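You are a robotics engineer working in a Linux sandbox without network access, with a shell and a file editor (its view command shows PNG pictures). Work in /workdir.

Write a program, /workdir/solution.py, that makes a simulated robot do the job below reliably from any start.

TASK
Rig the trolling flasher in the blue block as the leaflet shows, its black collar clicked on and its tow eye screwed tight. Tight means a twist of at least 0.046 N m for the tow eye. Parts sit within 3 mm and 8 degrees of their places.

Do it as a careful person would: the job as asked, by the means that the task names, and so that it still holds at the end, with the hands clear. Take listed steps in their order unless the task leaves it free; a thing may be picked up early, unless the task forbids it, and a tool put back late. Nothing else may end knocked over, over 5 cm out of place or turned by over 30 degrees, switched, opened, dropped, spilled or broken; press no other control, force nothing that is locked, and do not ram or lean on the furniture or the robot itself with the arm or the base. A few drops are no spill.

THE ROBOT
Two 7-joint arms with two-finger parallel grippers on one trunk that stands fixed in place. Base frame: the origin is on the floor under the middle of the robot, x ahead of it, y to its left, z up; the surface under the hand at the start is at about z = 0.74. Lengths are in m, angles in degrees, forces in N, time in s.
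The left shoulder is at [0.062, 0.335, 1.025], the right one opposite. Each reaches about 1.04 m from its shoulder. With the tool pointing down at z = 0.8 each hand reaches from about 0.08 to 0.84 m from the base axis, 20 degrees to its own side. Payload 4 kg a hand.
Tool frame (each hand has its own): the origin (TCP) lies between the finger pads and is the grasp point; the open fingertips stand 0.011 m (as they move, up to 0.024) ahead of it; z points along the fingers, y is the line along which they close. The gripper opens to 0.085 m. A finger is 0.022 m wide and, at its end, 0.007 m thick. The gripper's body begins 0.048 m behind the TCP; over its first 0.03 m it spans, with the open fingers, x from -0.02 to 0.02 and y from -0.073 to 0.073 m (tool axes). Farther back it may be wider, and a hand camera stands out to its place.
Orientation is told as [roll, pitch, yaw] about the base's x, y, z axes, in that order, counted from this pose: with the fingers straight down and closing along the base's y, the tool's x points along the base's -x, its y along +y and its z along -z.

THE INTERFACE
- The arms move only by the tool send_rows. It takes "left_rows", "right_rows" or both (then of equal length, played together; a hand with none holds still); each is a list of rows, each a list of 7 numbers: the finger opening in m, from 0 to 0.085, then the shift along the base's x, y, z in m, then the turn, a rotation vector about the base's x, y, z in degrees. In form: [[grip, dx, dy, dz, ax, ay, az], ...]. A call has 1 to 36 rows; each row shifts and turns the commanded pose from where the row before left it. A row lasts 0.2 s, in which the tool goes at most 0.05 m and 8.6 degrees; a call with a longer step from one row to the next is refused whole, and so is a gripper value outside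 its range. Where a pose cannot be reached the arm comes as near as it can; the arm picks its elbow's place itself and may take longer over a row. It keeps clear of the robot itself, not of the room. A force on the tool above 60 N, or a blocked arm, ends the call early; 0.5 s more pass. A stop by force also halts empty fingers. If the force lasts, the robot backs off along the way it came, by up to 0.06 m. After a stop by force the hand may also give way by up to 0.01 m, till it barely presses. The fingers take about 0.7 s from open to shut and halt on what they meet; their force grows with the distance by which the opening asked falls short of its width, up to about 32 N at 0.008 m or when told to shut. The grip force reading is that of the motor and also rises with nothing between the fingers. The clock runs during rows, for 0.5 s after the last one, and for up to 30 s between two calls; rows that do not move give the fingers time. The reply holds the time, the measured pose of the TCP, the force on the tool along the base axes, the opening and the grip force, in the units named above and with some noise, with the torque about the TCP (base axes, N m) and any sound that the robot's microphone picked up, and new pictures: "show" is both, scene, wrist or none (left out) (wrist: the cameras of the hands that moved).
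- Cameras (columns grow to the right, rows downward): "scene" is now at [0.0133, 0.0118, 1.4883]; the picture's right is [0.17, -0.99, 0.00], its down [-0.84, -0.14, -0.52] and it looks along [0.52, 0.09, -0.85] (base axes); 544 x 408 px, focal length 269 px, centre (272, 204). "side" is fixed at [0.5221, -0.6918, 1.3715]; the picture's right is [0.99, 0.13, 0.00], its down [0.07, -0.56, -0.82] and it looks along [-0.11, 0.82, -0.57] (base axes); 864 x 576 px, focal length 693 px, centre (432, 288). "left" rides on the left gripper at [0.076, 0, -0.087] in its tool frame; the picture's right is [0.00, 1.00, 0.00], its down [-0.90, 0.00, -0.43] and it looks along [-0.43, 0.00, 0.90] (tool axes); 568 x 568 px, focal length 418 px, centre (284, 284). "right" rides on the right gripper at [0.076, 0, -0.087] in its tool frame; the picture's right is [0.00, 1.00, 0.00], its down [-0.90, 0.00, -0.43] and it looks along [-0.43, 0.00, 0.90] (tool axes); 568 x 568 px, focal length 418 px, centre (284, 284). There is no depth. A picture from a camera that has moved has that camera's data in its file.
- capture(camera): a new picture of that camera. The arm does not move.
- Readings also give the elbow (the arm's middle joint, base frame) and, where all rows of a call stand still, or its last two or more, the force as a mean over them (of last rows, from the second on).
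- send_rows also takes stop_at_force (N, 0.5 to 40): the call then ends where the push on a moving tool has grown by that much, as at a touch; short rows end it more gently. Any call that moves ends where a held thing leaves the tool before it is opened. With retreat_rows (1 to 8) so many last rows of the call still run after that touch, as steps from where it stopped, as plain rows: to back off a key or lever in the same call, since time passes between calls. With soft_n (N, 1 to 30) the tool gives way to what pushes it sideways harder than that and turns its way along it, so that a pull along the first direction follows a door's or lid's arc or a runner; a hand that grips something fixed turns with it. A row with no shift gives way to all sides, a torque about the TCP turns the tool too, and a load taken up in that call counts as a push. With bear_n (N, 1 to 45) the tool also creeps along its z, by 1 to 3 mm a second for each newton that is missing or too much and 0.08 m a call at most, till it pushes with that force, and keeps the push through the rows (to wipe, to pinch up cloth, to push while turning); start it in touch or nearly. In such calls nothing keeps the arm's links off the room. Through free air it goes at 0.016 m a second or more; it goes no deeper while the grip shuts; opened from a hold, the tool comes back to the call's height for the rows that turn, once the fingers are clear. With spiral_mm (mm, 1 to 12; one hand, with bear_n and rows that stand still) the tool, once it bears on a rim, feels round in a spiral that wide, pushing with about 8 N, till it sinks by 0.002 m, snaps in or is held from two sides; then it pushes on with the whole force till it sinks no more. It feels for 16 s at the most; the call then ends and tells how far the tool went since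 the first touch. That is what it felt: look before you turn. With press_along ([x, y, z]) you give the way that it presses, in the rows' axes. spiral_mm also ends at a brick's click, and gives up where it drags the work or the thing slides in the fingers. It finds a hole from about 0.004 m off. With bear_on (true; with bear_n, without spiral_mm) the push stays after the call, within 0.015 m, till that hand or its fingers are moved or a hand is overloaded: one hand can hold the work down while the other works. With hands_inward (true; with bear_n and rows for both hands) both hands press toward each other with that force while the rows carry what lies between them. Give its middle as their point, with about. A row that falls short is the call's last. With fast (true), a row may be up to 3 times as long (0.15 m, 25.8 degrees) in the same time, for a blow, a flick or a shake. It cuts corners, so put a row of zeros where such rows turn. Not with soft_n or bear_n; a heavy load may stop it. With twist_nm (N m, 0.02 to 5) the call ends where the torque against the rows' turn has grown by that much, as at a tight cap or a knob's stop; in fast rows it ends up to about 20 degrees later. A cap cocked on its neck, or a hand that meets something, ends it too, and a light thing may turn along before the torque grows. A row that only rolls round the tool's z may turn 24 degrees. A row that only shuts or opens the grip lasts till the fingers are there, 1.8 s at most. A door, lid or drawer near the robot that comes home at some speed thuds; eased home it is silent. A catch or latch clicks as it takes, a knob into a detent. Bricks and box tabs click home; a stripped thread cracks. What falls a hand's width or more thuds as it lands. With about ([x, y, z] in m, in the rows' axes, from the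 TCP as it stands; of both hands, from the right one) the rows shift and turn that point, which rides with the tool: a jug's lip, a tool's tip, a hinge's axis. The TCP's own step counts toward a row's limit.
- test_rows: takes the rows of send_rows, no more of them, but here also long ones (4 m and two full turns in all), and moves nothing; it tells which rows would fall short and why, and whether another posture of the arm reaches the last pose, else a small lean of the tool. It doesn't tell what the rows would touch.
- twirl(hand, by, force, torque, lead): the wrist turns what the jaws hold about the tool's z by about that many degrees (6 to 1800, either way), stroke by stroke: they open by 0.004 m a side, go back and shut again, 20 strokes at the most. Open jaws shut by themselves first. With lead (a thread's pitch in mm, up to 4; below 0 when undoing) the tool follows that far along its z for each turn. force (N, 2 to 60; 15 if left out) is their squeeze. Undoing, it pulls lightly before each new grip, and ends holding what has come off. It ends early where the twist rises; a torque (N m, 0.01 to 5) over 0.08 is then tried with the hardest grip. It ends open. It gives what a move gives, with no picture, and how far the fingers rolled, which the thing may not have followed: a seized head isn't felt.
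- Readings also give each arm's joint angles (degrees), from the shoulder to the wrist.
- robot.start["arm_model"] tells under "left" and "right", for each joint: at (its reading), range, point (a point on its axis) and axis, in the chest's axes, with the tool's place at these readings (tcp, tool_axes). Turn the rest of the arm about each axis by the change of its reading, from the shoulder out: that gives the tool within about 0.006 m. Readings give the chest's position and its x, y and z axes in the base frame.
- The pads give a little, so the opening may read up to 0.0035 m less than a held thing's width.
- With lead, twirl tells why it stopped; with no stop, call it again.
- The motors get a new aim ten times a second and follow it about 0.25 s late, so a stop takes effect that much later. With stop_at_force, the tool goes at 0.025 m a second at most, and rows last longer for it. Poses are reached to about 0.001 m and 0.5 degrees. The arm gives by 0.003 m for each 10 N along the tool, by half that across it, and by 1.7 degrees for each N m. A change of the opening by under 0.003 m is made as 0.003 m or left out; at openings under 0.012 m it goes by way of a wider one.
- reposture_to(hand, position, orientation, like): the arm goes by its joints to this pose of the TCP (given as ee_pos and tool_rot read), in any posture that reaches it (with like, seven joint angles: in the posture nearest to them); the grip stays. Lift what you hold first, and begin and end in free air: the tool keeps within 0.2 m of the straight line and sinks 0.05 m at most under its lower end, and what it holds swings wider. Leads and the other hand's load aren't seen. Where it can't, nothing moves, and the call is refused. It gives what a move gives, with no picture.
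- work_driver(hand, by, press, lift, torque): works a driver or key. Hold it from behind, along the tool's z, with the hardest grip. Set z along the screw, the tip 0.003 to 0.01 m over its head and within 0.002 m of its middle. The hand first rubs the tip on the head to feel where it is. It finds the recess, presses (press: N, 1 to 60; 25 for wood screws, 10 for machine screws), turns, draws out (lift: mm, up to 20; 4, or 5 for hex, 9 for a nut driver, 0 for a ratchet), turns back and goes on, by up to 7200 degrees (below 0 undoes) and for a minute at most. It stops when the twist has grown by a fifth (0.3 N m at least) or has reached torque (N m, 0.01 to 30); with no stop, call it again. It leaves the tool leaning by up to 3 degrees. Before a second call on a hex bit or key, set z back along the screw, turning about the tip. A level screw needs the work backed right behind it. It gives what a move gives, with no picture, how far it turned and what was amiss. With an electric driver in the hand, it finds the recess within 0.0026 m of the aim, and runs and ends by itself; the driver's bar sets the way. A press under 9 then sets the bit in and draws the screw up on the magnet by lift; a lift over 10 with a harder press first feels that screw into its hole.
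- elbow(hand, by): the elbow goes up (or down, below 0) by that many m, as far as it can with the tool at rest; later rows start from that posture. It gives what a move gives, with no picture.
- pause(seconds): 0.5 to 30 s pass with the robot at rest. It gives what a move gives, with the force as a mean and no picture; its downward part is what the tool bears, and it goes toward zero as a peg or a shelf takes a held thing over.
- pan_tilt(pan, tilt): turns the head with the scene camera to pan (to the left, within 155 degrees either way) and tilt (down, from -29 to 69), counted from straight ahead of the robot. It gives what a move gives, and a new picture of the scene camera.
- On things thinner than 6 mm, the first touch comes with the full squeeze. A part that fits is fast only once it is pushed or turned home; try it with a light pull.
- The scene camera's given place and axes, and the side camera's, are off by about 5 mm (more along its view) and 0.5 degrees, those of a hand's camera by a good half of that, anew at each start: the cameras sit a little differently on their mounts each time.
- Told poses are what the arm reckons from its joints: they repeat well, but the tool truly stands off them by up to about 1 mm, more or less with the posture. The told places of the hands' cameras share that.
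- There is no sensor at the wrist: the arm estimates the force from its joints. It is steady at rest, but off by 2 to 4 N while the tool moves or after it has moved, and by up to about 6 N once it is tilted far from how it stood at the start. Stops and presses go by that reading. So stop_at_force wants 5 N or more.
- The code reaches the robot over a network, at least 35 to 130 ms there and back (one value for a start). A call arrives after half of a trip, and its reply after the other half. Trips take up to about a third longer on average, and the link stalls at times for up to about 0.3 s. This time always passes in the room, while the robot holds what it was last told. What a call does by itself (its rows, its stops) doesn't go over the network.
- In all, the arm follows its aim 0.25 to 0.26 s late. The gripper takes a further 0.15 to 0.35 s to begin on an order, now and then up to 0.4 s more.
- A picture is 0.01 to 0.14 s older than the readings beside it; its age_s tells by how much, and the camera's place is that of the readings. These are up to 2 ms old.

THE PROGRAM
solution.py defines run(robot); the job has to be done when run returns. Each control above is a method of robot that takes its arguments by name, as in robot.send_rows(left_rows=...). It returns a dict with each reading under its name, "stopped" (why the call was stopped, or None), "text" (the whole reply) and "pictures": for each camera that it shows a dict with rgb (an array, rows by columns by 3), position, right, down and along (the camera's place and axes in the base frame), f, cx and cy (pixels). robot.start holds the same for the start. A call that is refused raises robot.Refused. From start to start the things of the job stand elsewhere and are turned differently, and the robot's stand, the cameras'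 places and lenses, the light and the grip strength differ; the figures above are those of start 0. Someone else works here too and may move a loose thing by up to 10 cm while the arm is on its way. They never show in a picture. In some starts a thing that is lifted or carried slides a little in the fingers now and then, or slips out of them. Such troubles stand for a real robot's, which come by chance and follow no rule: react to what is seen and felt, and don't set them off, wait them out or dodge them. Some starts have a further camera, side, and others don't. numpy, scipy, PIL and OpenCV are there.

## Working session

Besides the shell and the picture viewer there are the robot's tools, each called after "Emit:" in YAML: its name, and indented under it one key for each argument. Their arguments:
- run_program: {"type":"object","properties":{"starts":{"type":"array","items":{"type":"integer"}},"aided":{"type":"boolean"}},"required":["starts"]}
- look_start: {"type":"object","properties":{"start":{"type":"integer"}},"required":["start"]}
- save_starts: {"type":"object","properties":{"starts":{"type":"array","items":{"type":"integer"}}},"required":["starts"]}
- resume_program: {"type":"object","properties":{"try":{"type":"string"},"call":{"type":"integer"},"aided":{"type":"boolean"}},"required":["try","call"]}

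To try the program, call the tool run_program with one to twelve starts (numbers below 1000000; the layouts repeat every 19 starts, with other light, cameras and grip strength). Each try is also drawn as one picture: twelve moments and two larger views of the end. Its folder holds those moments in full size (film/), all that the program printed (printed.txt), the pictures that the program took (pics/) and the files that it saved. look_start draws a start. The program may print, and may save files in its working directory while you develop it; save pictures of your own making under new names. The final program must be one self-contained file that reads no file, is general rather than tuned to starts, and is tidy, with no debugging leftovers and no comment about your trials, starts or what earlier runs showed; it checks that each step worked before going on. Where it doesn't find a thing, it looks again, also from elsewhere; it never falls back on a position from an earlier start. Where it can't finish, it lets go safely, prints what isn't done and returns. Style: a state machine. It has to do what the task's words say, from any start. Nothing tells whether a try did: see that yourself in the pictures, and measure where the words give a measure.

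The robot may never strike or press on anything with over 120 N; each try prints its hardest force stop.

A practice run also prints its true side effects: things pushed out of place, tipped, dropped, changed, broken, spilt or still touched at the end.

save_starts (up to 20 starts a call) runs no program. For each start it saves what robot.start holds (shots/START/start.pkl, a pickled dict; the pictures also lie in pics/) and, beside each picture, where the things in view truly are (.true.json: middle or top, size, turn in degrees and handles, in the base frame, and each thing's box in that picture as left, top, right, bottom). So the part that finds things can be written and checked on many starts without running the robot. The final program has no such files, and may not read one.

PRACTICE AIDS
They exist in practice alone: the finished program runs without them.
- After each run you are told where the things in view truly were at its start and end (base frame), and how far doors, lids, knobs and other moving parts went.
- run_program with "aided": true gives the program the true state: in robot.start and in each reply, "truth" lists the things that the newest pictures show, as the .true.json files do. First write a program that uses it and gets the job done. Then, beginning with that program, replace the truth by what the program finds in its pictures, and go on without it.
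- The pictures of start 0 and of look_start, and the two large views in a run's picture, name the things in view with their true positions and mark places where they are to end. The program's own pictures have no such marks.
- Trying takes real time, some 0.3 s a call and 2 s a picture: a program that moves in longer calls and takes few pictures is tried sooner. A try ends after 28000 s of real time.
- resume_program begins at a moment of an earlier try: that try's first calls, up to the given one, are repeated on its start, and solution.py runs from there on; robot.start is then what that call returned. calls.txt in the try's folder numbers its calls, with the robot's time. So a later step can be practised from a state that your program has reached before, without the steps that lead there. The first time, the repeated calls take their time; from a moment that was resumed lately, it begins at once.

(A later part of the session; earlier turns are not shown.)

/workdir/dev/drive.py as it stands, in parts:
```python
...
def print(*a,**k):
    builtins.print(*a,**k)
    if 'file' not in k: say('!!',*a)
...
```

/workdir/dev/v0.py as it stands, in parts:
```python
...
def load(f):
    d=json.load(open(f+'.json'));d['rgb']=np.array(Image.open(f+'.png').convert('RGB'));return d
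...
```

```bash
cd /workdir; sed -n 331,640p src/g_job.py; cat dev/dbg.py dev/drive.py
```

```text
        """Measures the shaft's lean from the sides of its bare upper stretch."""
        height, last = self.stack_height(), self.rig[-1]
        pieces = [Rod(max(height / MM + 1, 150), SHAFT.height / MM - 0.5)]
        if SHAFT.height - height < 0.04:
            pieces += last.shape.raised(height - last.shape.height)
        bare = Shape(*pieces)
        upright = Pose(self.shaft.pose.p, self.block.pose.R)
        pivot = UP * TAB_DEPTH / 2
        rough = best_move(bare, upright, views, np.c_[np.zeros((2, 3)), LEVEL * np.radians(2.6)], pivot)
        pose, share = fit(bare, rough, views, 0.0001, [1.5, 1.5, 0.01], reaches=(2, 2), pivot=pivot)
        note("shaft", Thing(Kind("rod", bare, "", 0, 223, 0), pose), upright, share, views)
        if share < 0.3:
            raise Trouble("the shaft's tip is not to be seen")
        self.shaft.pose = Pose(upright.p, pose.R)

    def stack_height(self):
        """How far up the shaft the parts on it reach."""
        return 25 * MM + sum(thing.kind.rise for thing in self.rig[1:])

    def on_shaft(self, height, az):
        """The tool pose that has the held part's foot at a height on the shaft, with the camera side toward az."""
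        held, shaft = self.arm.held, self.shaft.pose
        axis = -UP if self.part.shape is EYE else held.axis
        R = hand(az, upright_tilt(axis))
        return pinching(shaft(UP * height), swing(R @ axis, shaft.axis) @ R, held.p)

    def lower_on_shaft(self, height, **options):
        """Lowers the held part along the shaft toward a height, and tells how far above that it has stopped."""
        shaft, arm = self.shaft.pose, self.arm
        foot = self.lower(shaft.local(arm.pose(arm.held.p))[2] - height, -shaft.axis, **options)
        log(arm, "lowered to %.1f: %.1f short" % (height / MM, (shaft.local(foot)[2] - height) / MM))
        return shaft.local(foot)[2] - height

    # ------------------------------------------------------------ parts that go on the shaft

    def looks_at_tip(self, az):
        """Two poses from which the camera sees the shaft's tip beside the held part."""
        over = self.on_shaft(SHAFT.height + 0.014, az)
        back = -np.sign(hand_angles(over.R)[1] - 5) * heading(az)
        reach = max(0.045, norm(self.part.shape.corners[:, :2]).max() + 0.02)
        if back @ heading(az) > 0:
            reach = 0.015
        return [over.shifted(reach * back + way * heading(az + 90)) for way in (0.045, -0.045)]

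    def can_thread(self):
        """Whether the hand clears the shaft and the parts on it, as the part now sits in the fingers."""
        tilt = upright_tilt(self.arm.held.axis)
        return 44 < tilt < 70 or -42 < tilt < -26

    def sides(self, seat):
        """From where the hand can come to the shaft, the best first; after a trouble, rather from another side."""
        arm = self.arm
        cloud, boxes = self.bench.cloud(self.part, *self.rig), hand_boxes(spread_for(arm.width))
        sides = np.arange(-180, 180, 10.0)
        if self.part.shape in (STAR, CARRIER):
            twist = (self.on_shaft(seat, 0) @ arm.held).yaw
            sides = self.block.pose.yaw - twist + np.arange(0, 360, 90)
        options = []
        for az in sides:
            low, looks = self.on_shaft(seat, az), self.looks_at_tip(az)
            away = low.shifted(self.way_out(low) + UP * 0.02)
            gap = min(self.bench.room(pose, boxes, cloud) for pose in (low, away))
            if gap > 3 * MM:
                cost = self.effort(arm, low) + max(self.strain(arm, pose) for pose in looks) + max(0, 0.02 - gap) / 0.003
                cost += 5 * (self.troubles > 0 and self.side is not None and abs(wrap(az - self.side)) < 25)
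                options.append((cost, az, (looks[0].shifted(UP * 0.02), *looks, self.on_shaft(SHAFT.height, az), low, away)))
        for _, az, poses in sorted(options, key=lambda option: option[0]):
            if self.reaches(arm, *poses):
                yield az, poses[1:]

    def way_out(self, pose):
        """The level step that takes open fingers off the shaft."""
        return -0.06 * unit(pose.axis * [1, 1, 0])

    def thread(self):
        """Puts the held part over the shaft's tip."""
        arm, shape = self.arm, self.part.shape
        top, seat = SHAFT.height, self.stack_height() - self.part.kind.sink
        for self.side, poses in itertools.islice(self.sides(seat), 8 * self.can_thread()):
            if self.go(arm, poses[0], poses[1:]):
                break
        else:
            return self.lay_aside()
        views = [arm.look(), arm.look(poses[1])]
        self.measure_shaft(views)
        self.check_hold(views)
        if not self.can_thread():
            return self.lay_aside()
        arm.move(self.on_shaft(top + 0.014, self.side), step=0.02)
        arm.settle(self.on_shaft(top + 0.004, self.side), arm.held.p)
        log(arm, "settled", self.on_shaft(top + 0.004, self.side))
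        arm.heard = ""
        entry = min(0.014, top - seat - 0.002)
        if self.lower_on_shaft(top - entry, force=8) > max(entry - 0.005, 0.002):
            raise Trouble("the %s does not go over the shaft" % self.part.kind.name)
        note("entered", Thing(self.part.kind, arm.pose @ arm.held), None, 0, [arm.look()])
        return self.seat

    def seat(self):
        """Lowers the part onto the one below and lets go. If it slips, it slides there by itself."""
        arm, part = self.arm, self.part
        seat = self.stack_height() - part.kind.sink
        try:
            self.descend(seat)
        except Trouble:
            if arm.load:
                raise
        self.let_go(Pose(self.shaft.pose(UP * seat), (arm.pose @ arm.held).R))
        return self.press_collar if part.shape is COLLAR else self.draw_back

    def descend(self, seat):
        """The star and the collar have to find the bush's boss on their way down, the hood the tips of the leaves."""
        arm, shape = self.arm, self.part.shape
        wide_bore = shape in (STAR, COLLAR)
        if SHAFT.height - seat > 0.035:
            self.lower_on_shaft(seat + 0.018, step=0.005, force=10)
        for offset in np.r_[np.zeros((1, 3)), circle(4) * 1.2 * MM]:
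            if wide_bore:
                arm.settle(self.on_shaft(seat + 0.013, self.side).shifted(offset), arm.held.p)
            else:
                arm.slide(offset)
            if self.lower_on_shaft(seat - 0.005, step=0.0012, force=6) - 0.005 < (0.0045 if shape is COLLAR else 0.003):
                return
            arm.slide(UP * 0.008 - offset * (not wide_bore), step=0.004)
        raise Trouble("the %s does not go down to its place" % self.part.kind.name)

    def press_collar(self):
        """Presses the collar down with the fingertips, one on each side of the bush's boss, till it clicks."""
        arm, collar = self.arm, self.part
        gap, tilt = 0.017, THREAD_TILT
        corner = np.array([-PAD_HALF, 0, fingertip(gap)])
        top = collar.pose(UP * COLLAR.height)
        push = unit(0.3 * heading(self.side) - UP)
        arm.slide(UP * 0.018, step=0.008)
        arm.grip = gap
        for depth in (0.008, 0.011, 0.013):
            if "snap" in arm.heard or "click" in arm.heard:
                break
            pose = pinching(top - 1.0 * MM * heading(self.side), hand(self.side, tilt), corner)
            arm.move(pose.shifted(UP * 0.02), step=0.01)
            arm.settle(pose.shifted(UP * 0.012), corner, rise=6 * MM)
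            arm.slide(-UP * 0.015, step=0.0012, stop_at_force=8)
            log(arm, "touch", pose)
            note("touch", collar, None, 0, [arm.look()])
            for _ in range(round(depth / 0.002)):
                if "snap" not in arm.heard and "click" not in arm.heard and not arm.slide(push * 0.002, step=0.001):
                    break
                log(arm, "press", pose)
            arm.move(pose.shifted(UP * 0.012), step=0.005)
        if "snap" not in arm.heard and "click" not in arm.heard:
            print("The collar was pressed home, but no click was heard.")
        return self.draw_back

    def draw_back(self):
        """Takes the fingers off the shaft and looks whether the part is in its place."""
        arm, part = self.arm, self.part
        lifted = arm.aim.shifted(UP * 0.015)
        arm.move(lifted, step=0.008)
        arm.grip = max(arm.grip, 0.04)
        view = arm.look(lifted.shifted(self.way_out(lifted) + UP * 0.01), step=0.02)
        found, share = fit(part.shape, part.pose, [view], [0.0005, 0.0005, 0.002], [1, 1, 4])
        note("rigged", Thing(part.kind, found), part.pose, share, [view])
        return self.count_in()

    # ------------------------------------------------------------ the leaves

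    def leaf_seat(self, slot, turned=0.0):
        return self.rigged(CARRIER)[0].pose @ Pose(R=spin(90 * slot + turned)) @ Pose(LEAF_SEAT)

    def place_rotor(self, pose):
        self.rigged(CARRIER)[0].pose = pose
        for leaf in self.rigged(LEAF):
            leaf.pose = self.leaf_seat(leaf.slot)

    def measure_rotor(self, views):
        carrier = self.rigged(CARRIER)[0]
        pivot = UP * 0.021
        turned = best_move(CARRIER, carrier.pose, views, np.array([[0, 0, 0, 0, 0, 0.7], [0, 0, 0.001, 0, 0, 0]]), pivot)
        fits = [fit(CARRIER, pose, views, [0.002, 0.002, 0.0005], [1, 1, 5], pivot=pivot) for pose in (carrier.pose, turned)]
        pose, share = max(fits, key=lambda each: each[1])
        note("rotor", Thing(carrier.kind, pose), carrier.pose, share, views)
        self.place_rotor(pose)

    def over_slot(self, slot, turned=0.0):
        """The tool poses in which the held leaf is brought to a slot, the last with the leaf in its seat."""
        seat = self.leaf_seat(slot, turned)
        goal = seat @ self.arm.held.inverse()
        return [goal.shifted(UP * 0.03 + seat.R @ [0.015, 0.02, 0]), goal.shifted(UP * 0.028), goal]

    def slot_leaf(self):
        arm, part = self.arm, self.part
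        empty = set(range(4)) - {leaf.slot for leaf in self.rigged(LEAF)}
        within_reach = [slot for slot in empty if self.reaches(arm, *self.over_slot(slot))]
        if not within_reach:
            raise Trouble("no slot for the leaf is within reach")
        slot = min(within_reach, key=lambda slot: self.strain(arm, self.over_slot(slot)[1]))
        poses = self.over_slot(slot)
        self.travel(arm, poses[0], poses[1:])
        self.measure_rotor([arm.look(), arm.look(poses[1])])
        goal, seat = self.over_slot(slot)[-1], self.leaf_seat(slot)
        arm.settle(goal.shifted(seat.axis * 0.022), arm.held.p, rise=6 * MM)
        note("over", Thing(part.kind, arm.pose @ arm.held), None, 0, [arm.look()])
        foot = self.lower(0.026, -seat.axis, step=0.0012, force=6)
        log(arm, "in", goal)
        if foot[2] > seat.p[2] + 0.005:
            raise Trouble("the leaf does not go into its slot")
        part.slot = slot
        self.turn_rotor(empty - {slot})
        self.let_go(self.leaf_seat(slot))
        arm.slide(UP * 0.025, step=0.008)
        view = self.glance(arm, part.pose.R @ [0.012, 0.03, 0], part.pose.R @ [0.012, -0.03, 0])
        found, share = fit(LEAF, part.pose, [view], 0.001, 3)
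        note("rigged", Thing(part.kind, found), part.pose, share, [view])
        return self.count_in()

    def turn_rotor(self, empty):
        """Turns the carrier by the leaf in the fingers: to bring an empty slot near, at last to square it with the block."""
        arm, carrier = self.arm, self.rigged(CARRIER)[0]
        askew = wrap(carrier.pose.yaw - self.block.pose.yaw, 90)
        options = []
        for angle in np.arange(-90, 91, 15 if empty else 90) - askew:
            strain = min([self.strain(arm, self.over_slot(slot, angle)[1]) for slot in empty], default=0)
            options.append((max(0, strain - 1.5) + abs(angle) / 90, angle))
        start = carrier.pose.inverse() @ arm.aim.shifted(UP * 1.5 * MM)
        for _, angle in sorted(options):
            arc = [carrier.pose @ Pose(R=spin(each)) @ start for each in np.linspace(0, angle, int(abs(angle) / 4) + 2)]
            if self.roomy(arm, arm.chain.follow(arm.joints, arc + spread([arc[-1], arc[-1].shifted(UP * 0.04)]))):
                if abs(angle) > 2:
                    arm.move(*arc, rest=1)
                    log(arm, "turned %.0f" % angle)
                    self.place_rotor(carrier.pose @ Pose(R=spin(angle)))
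                return

    # ------------------------------------------------------------ the tow eye

    def start_eye(self):
        """Sets the tow eye on the shaft's tip."""
        arm, top = self.arm, SHAFT.height
        az = azimuth(self.shaft.pose.p - arm.chain.shoulder)
        over = self.on_shaft(top + 0.015, az)
        looks = [over.shifted(-0.01 * heading(az) + way * heading(az + 90)) for way in (0.04, -0.04)]
        self.travel(arm, looks[0], [looks[1], self.on_shaft(top - 0.012, az)])
        views = [arm.look(), arm.look(looks[1])]
        self.measure_shaft(views)
        self.check_hold(views)
        arm.move(self.on_shaft(top + 0.014, az), step=0.02)
        arm.settle(self.on_shaft(top + 0.004, az), arm.held.p)
        short = self.lower_on_shaft(top - 0.008, step=0.001, force=6)
        note("ontip", Thing(self.part.kind, arm.pose @ arm.held), None, 0, [arm.look()])
        if not 0.002 < short < 0.0095:
            raise Trouble("the tow eye does not sit on the shaft's tip")
        return self.tighten

    def twirl(self, by):
        """Screws the tow eye on, and tells whether it has come tight."""
        arm = self.arm
        arm.read(self.robot.twirl(hand=arm.name, by=by, force=25, torque=TIGHT, lead=PITCH))
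        arm.aim, arm.grip = arm.pose, arm.opening
        log(arm, "twirl")
        return "torque asked for" in (arm.reply["stopped"] or "")

    def tighten(self):
        arm, start = self.arm, self.arm.pose.p[2]
        arm.load = None
        tight = any(self.twirl(900) for _ in range(6)) and self.twirl(90)
        self.part.pose = Pose(self.shaft.pose(UP * self.stack_height()), self.shaft.pose.R)
        arm.set_grip(0.04, rest=3)
        arm.slide(UP * 0.04, step=0.01)
        note("tight", self.part, None, start - arm.pose.p[2] + 0.04, [self.glance(arm, [0, 0.03, 0])])
        if not tight:
            raise Trouble("the tow eye does not come tight")
        return self.count_in()

    # ------------------------------------------------------------ troubles and the end

    def lay_aside(self):
        return self.put_back if self.part.kind.perch else self.set_down

    def recover(self):
        """Gets clear. A part still in the fingers is tried again, at times with a new grip; else the bench is surveyed."""
        arm = self.arm
        if arm:
            if not arm.load:
                arm.set_grip(max(arm.grip, spread_for(arm.width)), rest=3)
            self.leave(arm)
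        if arm and arm.load:
            return self.place() if self.troubles % 3 else self.lay_aside()
        return self.survey

    def finish(self):
        """Puts down what is held, takes the hands away and tells what is left undone."""
        if self.arm and self.arm.load:
            with contextlib.suppress(Trouble, self.robot.Refused):
                self.leave(self.arm)
                self.lay_aside()()
        for arm in self.arms:
            with contextlib.suppress(Trouble, self.robot.Refused):
                self.park(arm)
        left = ORDER[len(self.rig):]
        print("Not done: %s." % ", ".join(left) if left else "The flasher is rigged.")


def run(robot):
    Rigger(robot).run()


# ---- development helpers
import pickle, os, io
np.set_printoptions(precision=4,suppress=True,linewidth=160)
def say(*a):
    print(*a,file=open('log.txt','a'))
def keep(view,name):
    cv2.imwrite(name+'.png',view.rgb[...,::-1])
    pickle.dump(dict(f=view.f,cx=view.centre[0]+.5,cy=view.centre[1]+.5,cam=(view.camera.p,view.camera.R),tool=None if view.tool is None else (view.tool.p,view.tool.R),opening=view.opening),open(name+'.pkl','wb'))
def loadv(name):
    name=name[:-4] if name[-4:] in('.png','.pkl') else name
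    d=pickle.load(open(name+'.pkl','rb'));d['rgb']=cv2.imread(name+'.png')[...,::-1].copy()
    return View(d,Pose(*d['cam']),d['tool'] and Pose(*d['tool']),d['opening'])
_n=[0]
def note(tag,thing,prior,share,views):
    _n[0]+=1
    if thing is None:
        say('#%03d'%_n[0],tag,'NOTHING')
        for i,v in enumerate(views): keep(v,'v%03d%s_%s_nothing'%(_n[0],'abcdefghijklmnopqrstuvwxyz'[i],tag))
        return
    k=thing.kind;h=UP*k.hold
    d='' if prior is None else 'd %s rot %s'%(np.round((thing.pose(h)-prior(h))/MM,1),np.round(np.degrees(rotvec(thing.pose.R@prior.R.T)),1))
    say('#%03d'%_n[0],tag,k.name,np.round(thing.pose(h),4),'lean %.1f yaw %.1f'%(lean(thing.pose.axis),thing.pose.yaw),d,'share %.3f'%share,truth_of(tag,thing))
    for i,v in enumerate(views):
        name='v%03d%s_%s_%s'%(_n[0],'abcdefghijklmnopqrstuvwxyz'[i],tag.replace(' ',''),k.name.replace(' ',''))
        keep(v,name);pickle.dump((k.name,thing.pose.p,thing.pose.R,None if prior is None else (prior.p,prior.R)),open(name+'.fit','wb'))
_T={}
_NAMES={'green rig bead':'green bead','red rig bead':'red bead','rotor leaf':'leaf','flasher shaft':'shaft','star collar':'collar'}
def truth_of(tag,thing):
    try:
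        pose=_T['arm'].pose@thing.pose if tag in('held','slid') else thing.pose
        name='shaft' if thing.kind.name=='rod' else thing.kind.name
        m=pose(KINDS[name].shape.middle)
        c=[t for t in _T.get('truth') or [] if _NAMES.get(t['name'],t['name'])==name and 'centre' in t]
        if not c or tag=='survey': return ''
        t=min(c,key=lambda t:norm(m-t['centre']))
        return 'TRUE err %s tilt %s yaw %s'%(np.round((m-t['centre'])/MM,1),t.get('tilt'),t.get('yaw'))
    except Exception as e: return repr(e)
def log(a,tag='',tgt=None):
    r=a.reply;n=a.name;_T['arm']=a
    say('   ',tag,n[0],'t',r['t'],np.round(a.pose.p,4),np.round(hand_angles(a.pose.R)).astype(int),'F',r[n+'_force'],'o',r[n+'_opening'],'' if tgt is None else np.round((a.pose.p-tgt.p)*1000,1),(r.get('stopped') or '')[:40],extra(r))
def extra(r):
    return ' | '.join(l for l in r.get('text','').splitlines() if not l.startswith(('t:','left_','right_','chest','head pan','stopped','hardest')) and 'joints allow' not in l)[:200]
class Counted:
    def __init__(s,robot,n=0): s._r=robot;s.n=n;s.start=robot.start;s.Refused=robot.Refused
    def __getattr__(s,k):
        f=getattr(s._r,k)
        def g(**kw):
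            try: r=f(**kw)
            except s.Refused as e:
                say('    [REFUSED %s]'%k,str(e)[:300],{a:np.round(b,2).tolist() if isinstance(b,list) else b for a,b in kw.items() if 'rows' not in a});raise
            s.n+=1
            if r.get('pictures') and r.get('truth'):
                _T['truth']=r['truth'];pickle.dump((s.n,r['t'],r['truth']),open('truth.log','ab'))
            if k in('send_rows','reposture_to','elbow','twirl'):
                pickle.dump((s.n,k,kw,{a:b for a,b in r.items() if a not in('pictures','truth')}),open('moves.log','ab'))
                if r['stopped'] and 'as much as was asked' not in r['stopped']: say('    [STOP %d]'%s.n,r['stopped'][:200],r['left_elbow'],r['right_elbow'])
                if 'heard' in r['text']: say('    [%d t=%s]'%(s.n,r['t']),[l for l in r['text'].splitlines() if 'heard' in l])
            return r
        return g
_SHAPES=lambda:{**{k:v for k,v in globals().items() if isinstance(v,Shape)},**{'stand%d'%i:v for i,v in enumerate(STANDS.values())}}
class _P(pickle.Pickler):
    def persistent_id(s,o):
        if isinstance(o,Counted): return ('robot',)
        if isinstance(o,Kind) and o.name in KINDS: return ('kind',o.name)
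        if isinstance(o,Shape):
            for k,v in _SHAPES().items():
                if v is o: return ('s',k)
        if isinstance(o,type) and globals().get(o.__name__) is o: return ('g',o.__name__)
def checkpoint(job,state):
    if state is None: return
    job._state=state.__name__;job._n=_n[0]
    for a in job.arms: a.reply={k:v for k,v in a.reply.items() if k not in('pictures','truth','arm_model')}
    _P(open('ck_%04d.st'%job.robot.n,'wb')).dump(job)
    say('== ck',job.robot.n,state.__name__,len(job.rig),job.part and job.part.kind.name,'t',max(a.reply['t'] for a in job.arms))
    if len(job.rig)>=UNTIL: raise SystemExit
def load_state(path,robot):
    class U(pickle.Unpickler):
        def persistent_load(s,i): return robot if i[0]=='robot' else KINDS[i[1]] if i[0]=='kind' else _SHAPES()[i[1]] if i[0]=='s' else globals()[i[1]]
    job=U(open(path,'rb')).load();_n[0]=job._n
    return job,getattr(job,job._state)
UNTIL=99

import builtins
def print(*a,**k):
    builtins.print(*a,**k)
    if 'file' not in k: say('!!',*a)
def run(robot):
    robot=Counted(robot)
    if RESUME:
        robot.n=int(RESUME[-7:-3]);job,state=load_state(RESUME,robot);job.get_bearings=state
    else: job=Rigger(robot)
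    try: job.run()
    except SystemExit: pass
    except Exception:
        import traceback;print(traceback.format_exc()[-900:])
```

```bash
cd /workdir; for s in 19 20 21 22 23 24 25 26 27 28 29 30; do echo "=== $s"; grep -E '^!!|REFUSED|STOP|heard' runs/019_start$s/log.txt | cut -c1-190 | awk '{k=$0; sub(/[0-9]+ t=[0-9.]+/,"",k); if(k!=p)print; p=k}' | head -24; done; ls runs/019_start21 | grep -v -E '^v[0-9]|^ck_'
```

```text
=== 19
!! Step 1: the shaft does not go into the block.
    [STOP 98] stopped (left hand): the held thing left the tool; the commanded pose is now the measured one [0.2451, 0.134, 1.348] [0.0591, -0.3361, 1.4461]
!! Step 2: the keel weight slipped from the fingers.
    [REFUSED reposture_to] it found no way there; nothing moved {'hand': 'left', 'position': [0.55, 0.13, 1.02], 'orientation': [0.23, 51.74, 110.18], 'like': [-4.03, 22.75, 0.0, 106.28, -65
    [STOP 240] stopped in row 26 (left hand): the held thing left the tool; the commanded pose is now the measured one [0.3509, 0.3328, 1.3281] [0.059, -0.336, 1.4458]
!! The collar was pressed home, but no click was heard.
    [STOP 368] stopped (left hand): the held thing left the tool; the commanded pose is now the measured one [0.1929, 0.168, 1.3892] [0.0589, -0.335, 1.4459]
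    [368 t=862.4] ['heard: thud']
!! Step 9: the core tube slipped from the fingers.
!! Step 9: there is no way to take the core tube.
!! Step 9: the core tube is not to be seen.
!! Step 9: there is no way to take the core tube.
!! Step 9: the core tube does not come to lie as it should.
!! Not done: core tube, leaf, leaf, leaf, leaf, leaf hood, red bead, nose cone, green bead, tow eye.
=== 20
!! Step 1: the shaft does not go into the block.
    [STOP 216] stopped (left hand): the held thing left the tool; the commanded pose is now the measured one [0.1889, 0.3178, 1.425] [0.0611, -0.3348, 1.4461]
!! Step 5: the disc star slipped from the fingers.
!! Step 5: the disc star is not where it was.
!! Step 5: the disc star is not between the fingers.
!! Step 5: the disc star is not where it was.
!! Not done: disc star, collar, red bead, leaf carrier, core tube, leaf, leaf, leaf, leaf, leaf hood, red bead, nose cone, green bead, tow eye.
=== 21
!! Step 1: the shaft does not go into the block.
!! The collar was pressed home, but no click was heard.
    [REFUSED twirl] the controller broke the call off; the robot may have moved {'hand': 'right', 'by': 900, 'force': 25, 'torque': 0.07, 'lead': 0.7}
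!! Step 18: the controller broke the call off; the robot may have moved.
!! Step 18: the tow eye is not to be seen.
!! Not done: tow eye.
=== 22
!! Step 1: the shaft does not go into the block.
!! The collar was pressed home, but no click was heard.
!! Step 14: the leaf hood is not where it was.
    [STOP 565] stopped (right hand): the held thing left the tool; the commanded pose is now the measured one [0.06, 0.3351, 1.4459] [0.2461, -0.152, 1.3579]
!! Step 15: the red bead slipped from the fingers.
    [566 t=1299.2] ['heard: thud, thud']
!! Step 15: the red bead is not to be seen.
!! Not done: red bead, nose cone, green bead, tow eye.
=== 23
!! Step 1: the shaft does not go into the block.
!! The collar was pressed home, but no click was heard.
!! Step 13: the leaf is not to be seen.
    [STOP 783] the grip shut on nothing [0.061, 0.335, 1.446] [0.167, -0.2081, 1.413]
    [783 t=1767.7] ['heard: thud']
    twirl r t 1767.7 [ 0.4323 -0.0883  1.0093] [ 3 -2] F [0.3, 2.4, -0.2] o 0.0  the grip shut on nothing heard: thud | fingers rolled: 210.0 | strokes: 2
    [STOP 784] the jaws are shut, and hold nothing [0.061, 0.335, 1.446] [0.167, -0.2081, 1.413]
    [STOP 785] the jaws are shut, and hold nothing [0.061, 0.335, 1.446] [0.167, -0.2081, 1.413]
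    [STOP 786] the jaws are shut, and hold nothing [0.061, 0.335, 1.446] [0.167, -0.2081, 1.413]
    [STOP 787] the jaws are shut, and hold nothing [0.061, 0.335, 1.446] [0.167, -0.2081, 1.413]
    [STOP 788] the jaws are shut, and hold nothing [0.061, 0.335, 1.446] [0.167, -0.2081, 1.413]
!! Step 18: the tow eye does not come tight.
!! Step 18: the tow eye does not come to lie as it should.
    [REFUSED twirl] the controller broke the call off; the robot may have moved {'hand': 'right', 'by': 900, 'force': 25, 'torque': 0.07, 'lead': 0.7}
!! Step 18: the controller broke the call off; the robot may have moved.
!! Step 18: the right arm cannot make way.
!! Step 18: the tow eye is not to be seen.
!! Not done: tow eye.
=== 24
!! Step 1: the shaft does not go into the block.
!! Not done: shaft, keel weight, green bead, star bush, disc star, collar, red bead, leaf carrier, core tube, leaf, leaf, leaf, leaf, leaf hood, red bead, nose cone, green bead, tow eye.
=== 25
!! Step 2: the keel weight is not between the fingers.
    [STOP 114] stopped (right hand): the held thing left the tool; the commanded pose is now the measured one [0.0591, 0.336, 1.4459] [0.1291, -0.3101, 1.4389]
    [114 t=374.8] ['heard: thud']
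!! Step 2: the keel weight slipped from the fingers.
!! Step 3: there is no way to take the green bead.
!! Step 6: the collar does not go down to its place.
!! The collar was pressed home, but no click was heard.
!! Step 14: the leaf hood is not between the fingers.
    [REFUSED reposture_to] it found no way there; nothing moved {'hand': 'left', 'position': [0.42, 0.02, 1.04], 'orientation': [1.44, 51.64, 171.13], 'like': [65.18, 7.68, 0.0, 123.24, 75.0
    [REFUSED twirl] the controller broke the call off; the robot may have moved {'hand': 'right', 'by': 900, 'force': 25, 'torque': 0.07, 'lead': 0.7}
!! Step 18: the controller broke the call off; the robot may have moved.
!! Step 18: the tow eye is not to be seen.
!! Not done: tow eye.
=== 26
!! Step 1: the shaft does not go into the block.
!! Step 4: the star bush does not come to lie as it should.
!! Not done: star bush, disc star, collar, red bead, leaf carrier, core tube, leaf, leaf, leaf, leaf, leaf hood, red bead, nose cone, green bead, tow eye.
=== 27
!! Step 1: the shaft does not go into the block.
    [STOP 259] stopped in row 8 (right hand): the held thing left the tool; the commanded pose is now the measured one [0.062, 0.3351, 1.4461] [0.1979, -0.192, 1.3969]
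    [259 t=657.0] ['heard: thud']
!! Step 3: the green bead slipped from the fingers.
!! The collar was pressed home, but no click was heard.
    [STOP 550] stopped (right hand): the held thing left the tool; the commanded pose is now the measured one [0.0591, 0.3361, 1.4461] [0.198, -0.3179, 1.4219]
    [550 t=1362.7] ['heard: thud']
!! Step 11: the leaf slipped from the fingers.
!! Step 11: the leaf is not between the fingers.
!! Step 11: there is no way to take the leaf.
!! Step 11: the leaf does not come to lie as it should.
!! Step 11: there is no way to take the leaf.
!! Not done: leaf, leaf, leaf, leaf hood, red bead, nose cone, green bead, tow eye.
=== 28
!! Step 2: the keel weight is not where it was.
!! The collar was pressed home, but no click was heard.
!! Step 12: the leaf is not between the fingers.
    [STOP 431] stopped in row 1 (right hand): the held thing left the tool; the commanded pose is now the measured one [0.0611, 0.3348, 1.446] [0.3551, -0.3569, 1.324]
!! Step 13: the leaf slipped from the fingers.
    [REFUSED twirl] the controller broke the call off; the robot may have moved {'hand': 'right', 'by': 900, 'force': 25, 'torque': 0.07, 'lead': 0.7}
!! Step 18: the controller broke the call off; the robot may have moved.
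!! Step 18: the tow eye is not to be seen.
!! Not done: tow eye.
=== 29
!! Step 1: the shaft does not go into the block.
!! Step 5: the disc star does not come to lie as it should.
!! The collar was pressed home, but no click was heard.
!! Step 12: the leaf does not go into its slot.
!! Step 12: there is no way to take the leaf.
!! Not done: leaf, leaf, leaf hood, red bead, nose cone, green bead, tow eye.
=== 30
    [STOP 125] stopped in row 5 (right hand): the held thing left the tool; the commanded pose is now the measured one [0.0601, 0.3351, 1.446] [0.2031, -0.0041, 1.2491]
!! Step 5: the disc star slipped from the fingers.
!! The collar was pressed home, but no click was heard.
!! Step 11: the right arm finds no way.
!! Not done: leaf, leaf, leaf, leaf hood, red bead, nose cone, green bead, tow eye.
calls.txt
film
film.png
log.txt
moves.log
pics
printed.txt
solution.py
truth.log
```

```bash
cd /workdir; cat > dev/mv.py <<'E'
import pickle,sys,numpy as np
def moves(run):
    f=open('/workdir/runs/%s/moves.log'%run,'rb');out=[]
    while True:
        try: out.append(pickle.load(f))
        except EOFError: return out
def show(run,a,b):
    for n,k,kw,r in moves(run):
        if a<=n<=b:
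            h=kw.get('hand') or ('left' if 'left_rows' in kw else 'right')
            rows=kw.get(h+'_rows');d=''
            if rows:
                rows=np.array(rows);d='n%d g%.4f d%s r%s'%(len(rows),rows[-1,0],np.round(rows[:,1:4].sum(0)*1000,1),np.round(rows[:,4:].sum(0),0))
            o={a:b for a,b in kw.items() if a not in(h+'_rows','hand','position','orientation','like','show')}
            ex=' | '.join(l for l in r.get('text','').splitlines() if not l.startswith(('t:','left_','right_','chest','head pan','stopped','hardest')) and 'joints allow' not in l)[:100]
            print(n,k[:4],h[0],r['t'],d,o or '',r[h+'_ee_pos'],'F',r[h+'_force'],'o',r[h+'_opening'],'f',r[h+'_finger_force'],(r['stopped'] or '')[:60],ex)
if __name__=='__main__': show(sys.argv[1],int(sys.argv[2]),int(sys.argv[3]))
E
python3 dev/mv.py 019_start19 93 99; echo; python3 dev/mv.py 019_start19 236 241; echo;  python3 dev/mv.py 019_start19 362 369; echo; python3 dev/mv.py 019_start20 210 217; echo; python3 dev/mv.py 019_start22 560 566
```

```text
93 send l 217.7 n3 g0.0300 d[ 17.6 -10.9  -0. ] r[ 0.  0. -0.]  [0.4568, 0.2876, 0.8134] F [2.0, -0.1, 0.1] o 0.0305 f 0.0  
94 send l 219.4 n6 g0.0300 d[  0.    0.  -14.7] r[-0.  0. -0.]  [0.4563, 0.2876, 0.799] F [2.3, -0.3, 0.5] o 0.0305 f 0.1  
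95 send l 221.2 n6 g0.0300 d[  0.    0.  -16.4] r[0. 0. 0.] {'stop_at_force': 10} [0.4563, 0.2877, 0.7828] F [2.3, 0.3, 0.2] o 0.0305 f 0.1  
96 send l 223.0 n3 g0.0000 d[0. 0. 0.] r[0. 0. 0.]  [0.4563, 0.2877, 0.7828] F [2.5, 0.2, 0.2] o 0.0173 f 50.3  
97 send l 224.8 n6 g0.0000 d[-0.  -0.1 45. ] r[0. 0. 0.]  [0.4561, 0.2878, 0.8275] F [3.0, 1.1, -1.3] o 0.0173 f 50.4  
98 repo l 226.5   [0.4681, 0.2439, 0.8597] F [3.5, -1.8, -1.7] o 0.0 f 36.9 stopped (left hand): the held thing left the tool; the comma 
99 send l 228.3 n3 g0.0293 d[0. 0. 0.] r[0. 0. 0.]  [0.468, 0.2463, 0.8586] F [3.4, -0.7, -2.0] o 0.0289 f 0.2  

236 send l 595.2 n6 g0.0000 d[-0.1 -0.6  0.5] r[ 0. -0. -0.]  [0.5256, 0.0664, 1.0056] F [-0.2, 0.3, -0.4] o 0.0597 f 44.3  
237 send l 596.9 n6 g0.0000 d[0.2 0.3 0.1] r[ 0.  0. -0.]  [0.5256, 0.0668, 1.0058] F [-0.2, 0.2, -0.5] o 0.0597 f 44.6  
238 send l 600.1 n13 g0.0000 d[  0.   -0.  -18.1] r[0. 0. 0.] {'stop_at_force': 8} [0.5259, 0.0667, 0.9877] F [0.1, 0.2, 0.9] o 0.0597 f 44.2  
239 send l 601.1 n2 g0.0000 d[0. 0. 0.] r[0. 0. 0.]  [0.5259, 0.0668, 0.9878] F [0.0, 0.0, 1.0] o 0.0597 f 44.7  
240 send l 606.7 n27 g0.0000 d[   0.    -0.3 -131.9] r[0. 0. 0.] {'stop_at_force': 10} [0.5258, 0.0664, 0.8613] F [0.3, 0.3, -0.9] o 0.0408 f 2.0 stopped in row 26 (left hand): the held thing left the tool; 
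241 send l 608.8 n3 g0.0728 d[0. 0. 0.] r[0. 0. 0.]  [0.5257, 0.0665, 0.8613] F [0.3, 0.4, -0.9] o 0.0729 f 0.1  

362 send l 851.6 n6 g0.0230 d[ 0.3 -1.2  0.5] r[ 0.  0. -0.]  [0.5637, -0.066, 0.8002] F [2.9, -0.1, -0.8] o 0.0227 f 0.0  
363 send l 853.4 n6 g0.0230 d[0.1 0.5 0. ] r[ 0.  0. -0.]  [0.5637, -0.0651, 0.8006] F [2.5, 0.2, -0.9] o 0.0227 f 0.1  
364 send l 855.1 n6 g0.0230 d[  0.    0.  -16.4] r[0. 0. 0.] {'stop_at_force': 10} [0.5638, -0.0657, 0.7841] F [2.8, 0.5, -1.7] o 0.0227 f 0.1  
365 send l 856.7 n3 g0.0000 d[0. 0. 0.] r[0. 0. 0.]  [0.5635, -0.0649, 0.7842] F [3.6, 0.1, -1.5] o 0.0108 f 49.4  
366 send l 858.4 n6 g0.0000 d[-0.  -0.1 45. ] r[0. 0. 0.]  [0.5634, -0.0657, 0.8293] F [3.6, -0.7, -2.1] o 0.0108 f 49.3  
367 send l 859.8 n3 g0.0000 d[ 0.  0. 40.] r[0. 0. 0.]  [0.5636, -0.0651, 0.8688] F [3.6, -1.1, -2.9] o 0.0108 f 49.8  
368 repo l 862.4   [0.5651, -0.0665, 1.035] F [3.3, -0.6, -2.1] o 0.0 f 40.1 stopped (left hand): the held thing left the tool; the comma heard: thud
369 send l 864.1 n3 g0.0228 d[0. 0. 0.] r[0. 0. 0.]  [0.565, -0.0667, 1.0331] F [3.2, -0.9, -1.9] o 0.0227 f 0.1  

210 send l 491.7 n6 g0.0730 d[-0.3  0.2  0.3] r[-0.  0.  0.]  [0.5408, 0.308, 0.8082] F [0.6, -0.7, 0.6] o 0.0728 f 0.1  
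211 send l 493.5 n6 g0.0730 d[ -0.2  -0.2 -16.2] r[0. 0. 0.] {'stop_at_force': 10} [0.5407, 0.3082, 0.7921] F [0.7, -0.4, 1.6] o 0.0728 f 0.1  
212 send l 495.1 n3 g0.0000 d[0. 0. 0.] r[0. 0. 0.]  [0.5406, 0.3082, 0.7921] F [0.9, -0.8, 1.2] o 0.0609 f 37.5  
213 send l 496.9 n6 g0.0000 d[ 0.6  0.5 45. ] r[0. 0. 0.]  [0.5408, 0.3086, 0.8369] F [1.3, -0.3, -0.9] o 0.0609 f 37.8  
214 send l 498.2 n3 g0.0000 d[ 0.  0. 40.] r[0. 0. 0.]  [0.5409, 0.3084, 0.8772] F [0.3, -0.5, -1.1] o 0.0609 f 37.2  
215 repo l 499.5   [0.5412, 0.3088, 0.9004] F [0.7, -0.5, -0.3] o 0.0609 f 37.1  
216 repo l 505.5   [0.4056, 0.2656, 0.8599] F [-0.5, -0.6, -0.1] o 0.024 f 1.5 stopped (left hand): the held thing left the tool; the comma 
217 send l 507.9 n3 g0.0729 d[0. 0. 0.] r[0. 0. 0.]  [0.4058, 0.2661, 0.86] F [-0.7, -0.5, 0.7] o 0.0733 f 0.0  

560 send r 1288.7 n6 g0.0250 d[-0.3  0.1  0.3] r[ 0. -0. -0.]  [0.3508, 0.208, 0.7991] F [-0.3, -1.0, 0.8] o 0.0251 f 0.0  
561 send r 1290.5 n6 g0.0250 d[ 0.4 -0.2 -0.4] r[ 0. -0. -0.]  [0.3517, 0.2078, 0.7987] F [0.4, 0.2, 0.5] o 0.0251 f 0.1  
562 send r 1292.3 n6 g0.0250 d[ -0.    0.  -16.1] r[0. 0. 0.] {'stop_at_force': 10} [0.352, 0.2076, 0.7827] F [-0.3, -0.7, 0.7] o 0.0251 f 0.1  
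563 send r 1293.9 n3 g0.0000 d[0. 0. 0.] r[0. 0. 0.]  [0.3521, 0.2076, 0.7827] F [-0.5, -0.7, 0.7] o 0.0127 f 43.9  
564 send r 1295.7 n6 g0.0000 d[ 0. -0. 45.] r[0. 0. 0.]  [0.3519, 0.2075, 0.8277] F [-1.0, -1.3, -1.6] o 0.0127 f 43.5  
565 repo r 1297.6   [0.3522, 0.2071, 0.8946] F [1.5, -1.1, 0.7] o 0.0 f 32.8 stopped (right hand): the held thing left the tool; the comm 
566 send r 1299.2 n3 g0.0247 d[0. 0. 0.] r[0. 0. 0.]  [0.3522, 0.207, 0.8946] F [1.5, -1.1, 0.7] o 0.0248 f 0.1  heard: thud, thud
```

```bash
cd /workdir; python3 dev/mv.py 019_start25 108 115; echo; python3 dev/mv.py 019_start27 254 260; echo;  python3 dev/mv.py 019_start27 545 551; echo; python3 dev/mv.py 019_start28 425 432; echo; python3 dev/mv.py 019_start30 120 126
```

```text
108 send r 355.0 n6 g0.0300 d[  0.    0.  -14.4] r[-0. -0.  0.]  [0.4152, 0.1434, 0.7981] F [-1.2, -0.1, -0.5] o 0.0304 f 0.0  
109 send r 356.9 n6 g0.0300 d[  0.    0.  -15.6] r[0. 0. 0.] {'stop_at_force': 10} [0.415, 0.1433, 0.7823] F [-1.6, -1.0, -0.2] o 0.0304 f 0.0  
110 send r 358.9 n3 g0.0000 d[0. 0. 0.] r[0. 0. 0.]  [0.4149, 0.1434, 0.7824] F [-1.7, -0.8, -0.1] o 0.0172 f 39.7  
111 send r 360.7 n6 g0.0000 d[-0. -0. 45.] r[0. 0. 0.]  [0.4152, 0.1436, 0.828] F [-0.9, -0.1, -1.7] o 0.0172 f 39.3  
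112 repo r 366.5   [0.4156, 0.1441, 1.1105] F [-0.9, -0.6, -0.5] o 0.0172 f 39.8  
113 repo r 372.6   [0.3724, -0.103, 0.9454] F [-1.1, 0.2, -0.3] o 0.0172 f 39.6  
114 repo r 374.8   [0.3574, -0.1075, 0.942] F [-1.0, 0.1, -0.9] o 0.0 f 28.9 stopped (right hand): the held thing left the tool; the comm heard: thud
115 send r 376.6 n3 g0.0292 d[0. 0. 0.] r[0. 0. 0.]  [0.3574, -0.1074, 0.9421] F [-1.1, -0.6, -1.1] o 0.0287 f 0.1  

254 send r 647.7 n8 g0.0250 d[ 2.000e-01  1.000e-01 -1.204e+02] r[-0.  0. -0.]  [0.4834, 0.0015, 0.7985] F [-1.2, -0.4, -0.1] o 0.0252 f 0.0  
255 send r 649.5 n6 g0.0250 d[-0.3 -0.2  0.2] r[0. 0. 0.]  [0.4828, 0.0015, 0.7992] F [-2.0, -0.4, -0.1] o 0.0252 f 0.0  
256 send r 651.3 n6 g0.0250 d[  0.    0.  -16.5] r[0. 0. 0.] {'stop_at_force': 10} [0.4826, 0.0013, 0.7831] F [-0.9, -0.5, 1.2] o 0.0252 f 0.1  
257 send r 653.0 n3 g0.0000 d[0. 0. 0.] r[0. 0. 0.]  [0.4826, 0.0013, 0.783] F [-0.9, -0.5, 1.1] o 0.0125 f 37.5  
258 send r 654.8 n6 g0.0000 d[-0.1 -0.  45. ] r[0. 0. 0.]  [0.4826, 0.0013, 0.8277] F [-1.2, -0.2, -0.4] o 0.0125 f 37.5  
259 send r 657.0 n9 g0.0000 d[  0.   0. 170.] r[0. 0. 0.]  [0.4831, 0.0005, 0.9613] F [-2.0, 0.3, 0.2] o 0.0 f 28.6 stopped in row 8 (right hand): the held thing left the tool; heard: thud
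260 send r 658.8 n3 g0.0245 d[0. 0. 0.] r[0. 0. 0.]  [0.483, 0.0005, 0.9611] F [-1.9, 0.1, -0.8] o 0.0248 f 0.1  

545 send r 1353.8 n6 g0.0132 d[  0.1   0.  -13. ] r[ 0. -0.  0.]  [0.4616, -0.3208, 0.8685] F [-2.1, -0.7, -0.4] o 0.0127 f 0.0  
546 send r 1355.6 n6 g0.0132 d[  0.1   0.  -15.7] r[0. 0. 0.] {'stop_at_force': 10} [0.4618, -0.321, 0.8531] F [-2.3, -0.3, -0.6] o 0.0127 f 0.0  
547 send r 1357.2 n3 g0.0000 d[0. 0. 0.] r[0. 0. 0.]  [0.4617, -0.3209, 0.8531] F [-2.4, -0.1, -0.4] o 0.0013 f 30.9  
548 send r 1359.0 n6 g0.0000 d[-0.2 -0.  45. ] r[0. 0. 0.]  [0.4615, -0.3208, 0.8985] F [-2.6, 1.6, -1.6] o 0.0013 f 30.4  
549 repo r 1361.2   [0.4608, -0.3211, 1.0501] F [-2.8, -1.0, -2.4] o 0.0013 f 30.1  
550 repo r 1362.7   [0.4638, -0.2807, 1.0546] F [-0.9, 0.5, -0.3] o 0.0 f 30.1 stopped (right hand): the held thing left the tool; the comm heard: thud
551 send r 1364.2 n3 g0.0133 d[0. 0. 0.] r[0. 0. 0.]  [0.4636, -0.2838, 1.0545] F [-1.7, 0.2, -1.3] o 0.0127 f 0.2  

425 send r 1037.0 n3 g0.0132 d[ -0.4 -20.8  -0. ] r[ 1. -0.  4.]  [0.6104, -0.3612, 0.8819] F [2.4, -1.4, -0.8] o 0.0132 f 0.1  
426 send r 1038.9 n6 g0.0132 d[  0.1   0.1 -14.1] r[ 0. -0.  0.]  [0.6108, -0.3615, 0.8673] F [1.4, -2.0, -1.6] o 0.0132 f 0.0  
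427 send r 1040.7 n6 g0.0132 d[-0.2  0.3  0.4] r[ 0. -0.  0.]  [0.6107, -0.361, 0.8674] F [0.9, -1.5, -1.5] o 0.0132 f 0.0  
428 send r 1042.5 n6 g0.0132 d[  0.1   0.1 -15.7] r[0. 0. 0.] {'stop_at_force': 10} [0.6104, -0.3608, 0.852] F [0.3, -1.1, -0.8] o 0.0132 f 0.0  
429 send r 1044.1 n3 g0.0000 d[0. 0. 0.] r[0. 0. 0.]  [0.6104, -0.3607, 0.8519] F [0.3, -0.9, -1.0] o 0.0012 f 31.1  
430 send r 1045.9 n6 g0.0000 d[-0.4 -0.4 45. ] r[0. 0. 0.]  [0.6101, -0.3614, 0.8977] F [1.6, -1.7, 0.3] o 0.0012 f 31.2  
431 send r 1047.0 n1 g0.0000 d[ 0.  0. 10.] r[0. 0. 0.]  [0.6098, -0.3614, 0.9079] F [2.6, -1.0, -0.3] o 0.0 f 28.8 stopped in row 1 (right hand): the held thing left the tool; 
432 send r 1048.7 n3 g0.0132 d[0. 0. 0.] r[0. 0. 0.]  [0.6098, -0.3614, 0.9079] F [2.5, -1.1, -0.4] o 0.0127 f 0.1  

120 send r 301.5 n4 g0.0850 d[  0.   48.  -20.4] r[0. 0. 0.]  [0.5328, 0.219, 0.8216] F [-0.4, -1.0, -0.4] o 0.0848 f 0.1  
121 send r 302.8 n3 g0.0730 d[ -0.  -19.7  -0. ] r[ 0. -0. -0.]  [0.5329, 0.1992, 0.8222] F [0.6, 0.6, -0.9] o 0.0728 f 0.1  
122 send r 304.5 n6 g0.0730 d[  0.1  -0.  -15.2] r[-0.  0.  0.]  [0.5332, 0.1998, 0.8064] F [1.7, 0.3, -0.3] o 0.0728 f 0.0  
123 send r 306.3 n6 g0.0730 d[  0.1  -0.  -15.8] r[0. 0. 0.] {'stop_at_force': 10} [0.5329, 0.1998, 0.7909] F [0.9, -0.5, 0.1] o 0.0728 f 0.0  
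124 send r 308.4 n3 g0.0000 d[0. 0. 0.] r[0. 0. 0.]  [0.5328, 0.1997, 0.7911] F [0.9, -0.4, 0.4] o 0.0608 f 35.8  
125 send r 309.6 n6 g0.0000 d[-0.3  0.  45. ] r[0. 0. 0.]  [0.5327, 0.1992, 0.835] F [0.2, 0.0, -2.4] o 0.0476 f 2.0 stopped in row 5 (right hand): the held thing left the tool; 
126 send r 312.0 n3 g0.0728 d[0. 0. 0.] r[0. 0. 0.]  [0.5327, 0.1992, 0.8349] F [-0.7, 0.3, -1.2] o 0.0736 f 0.0  
```

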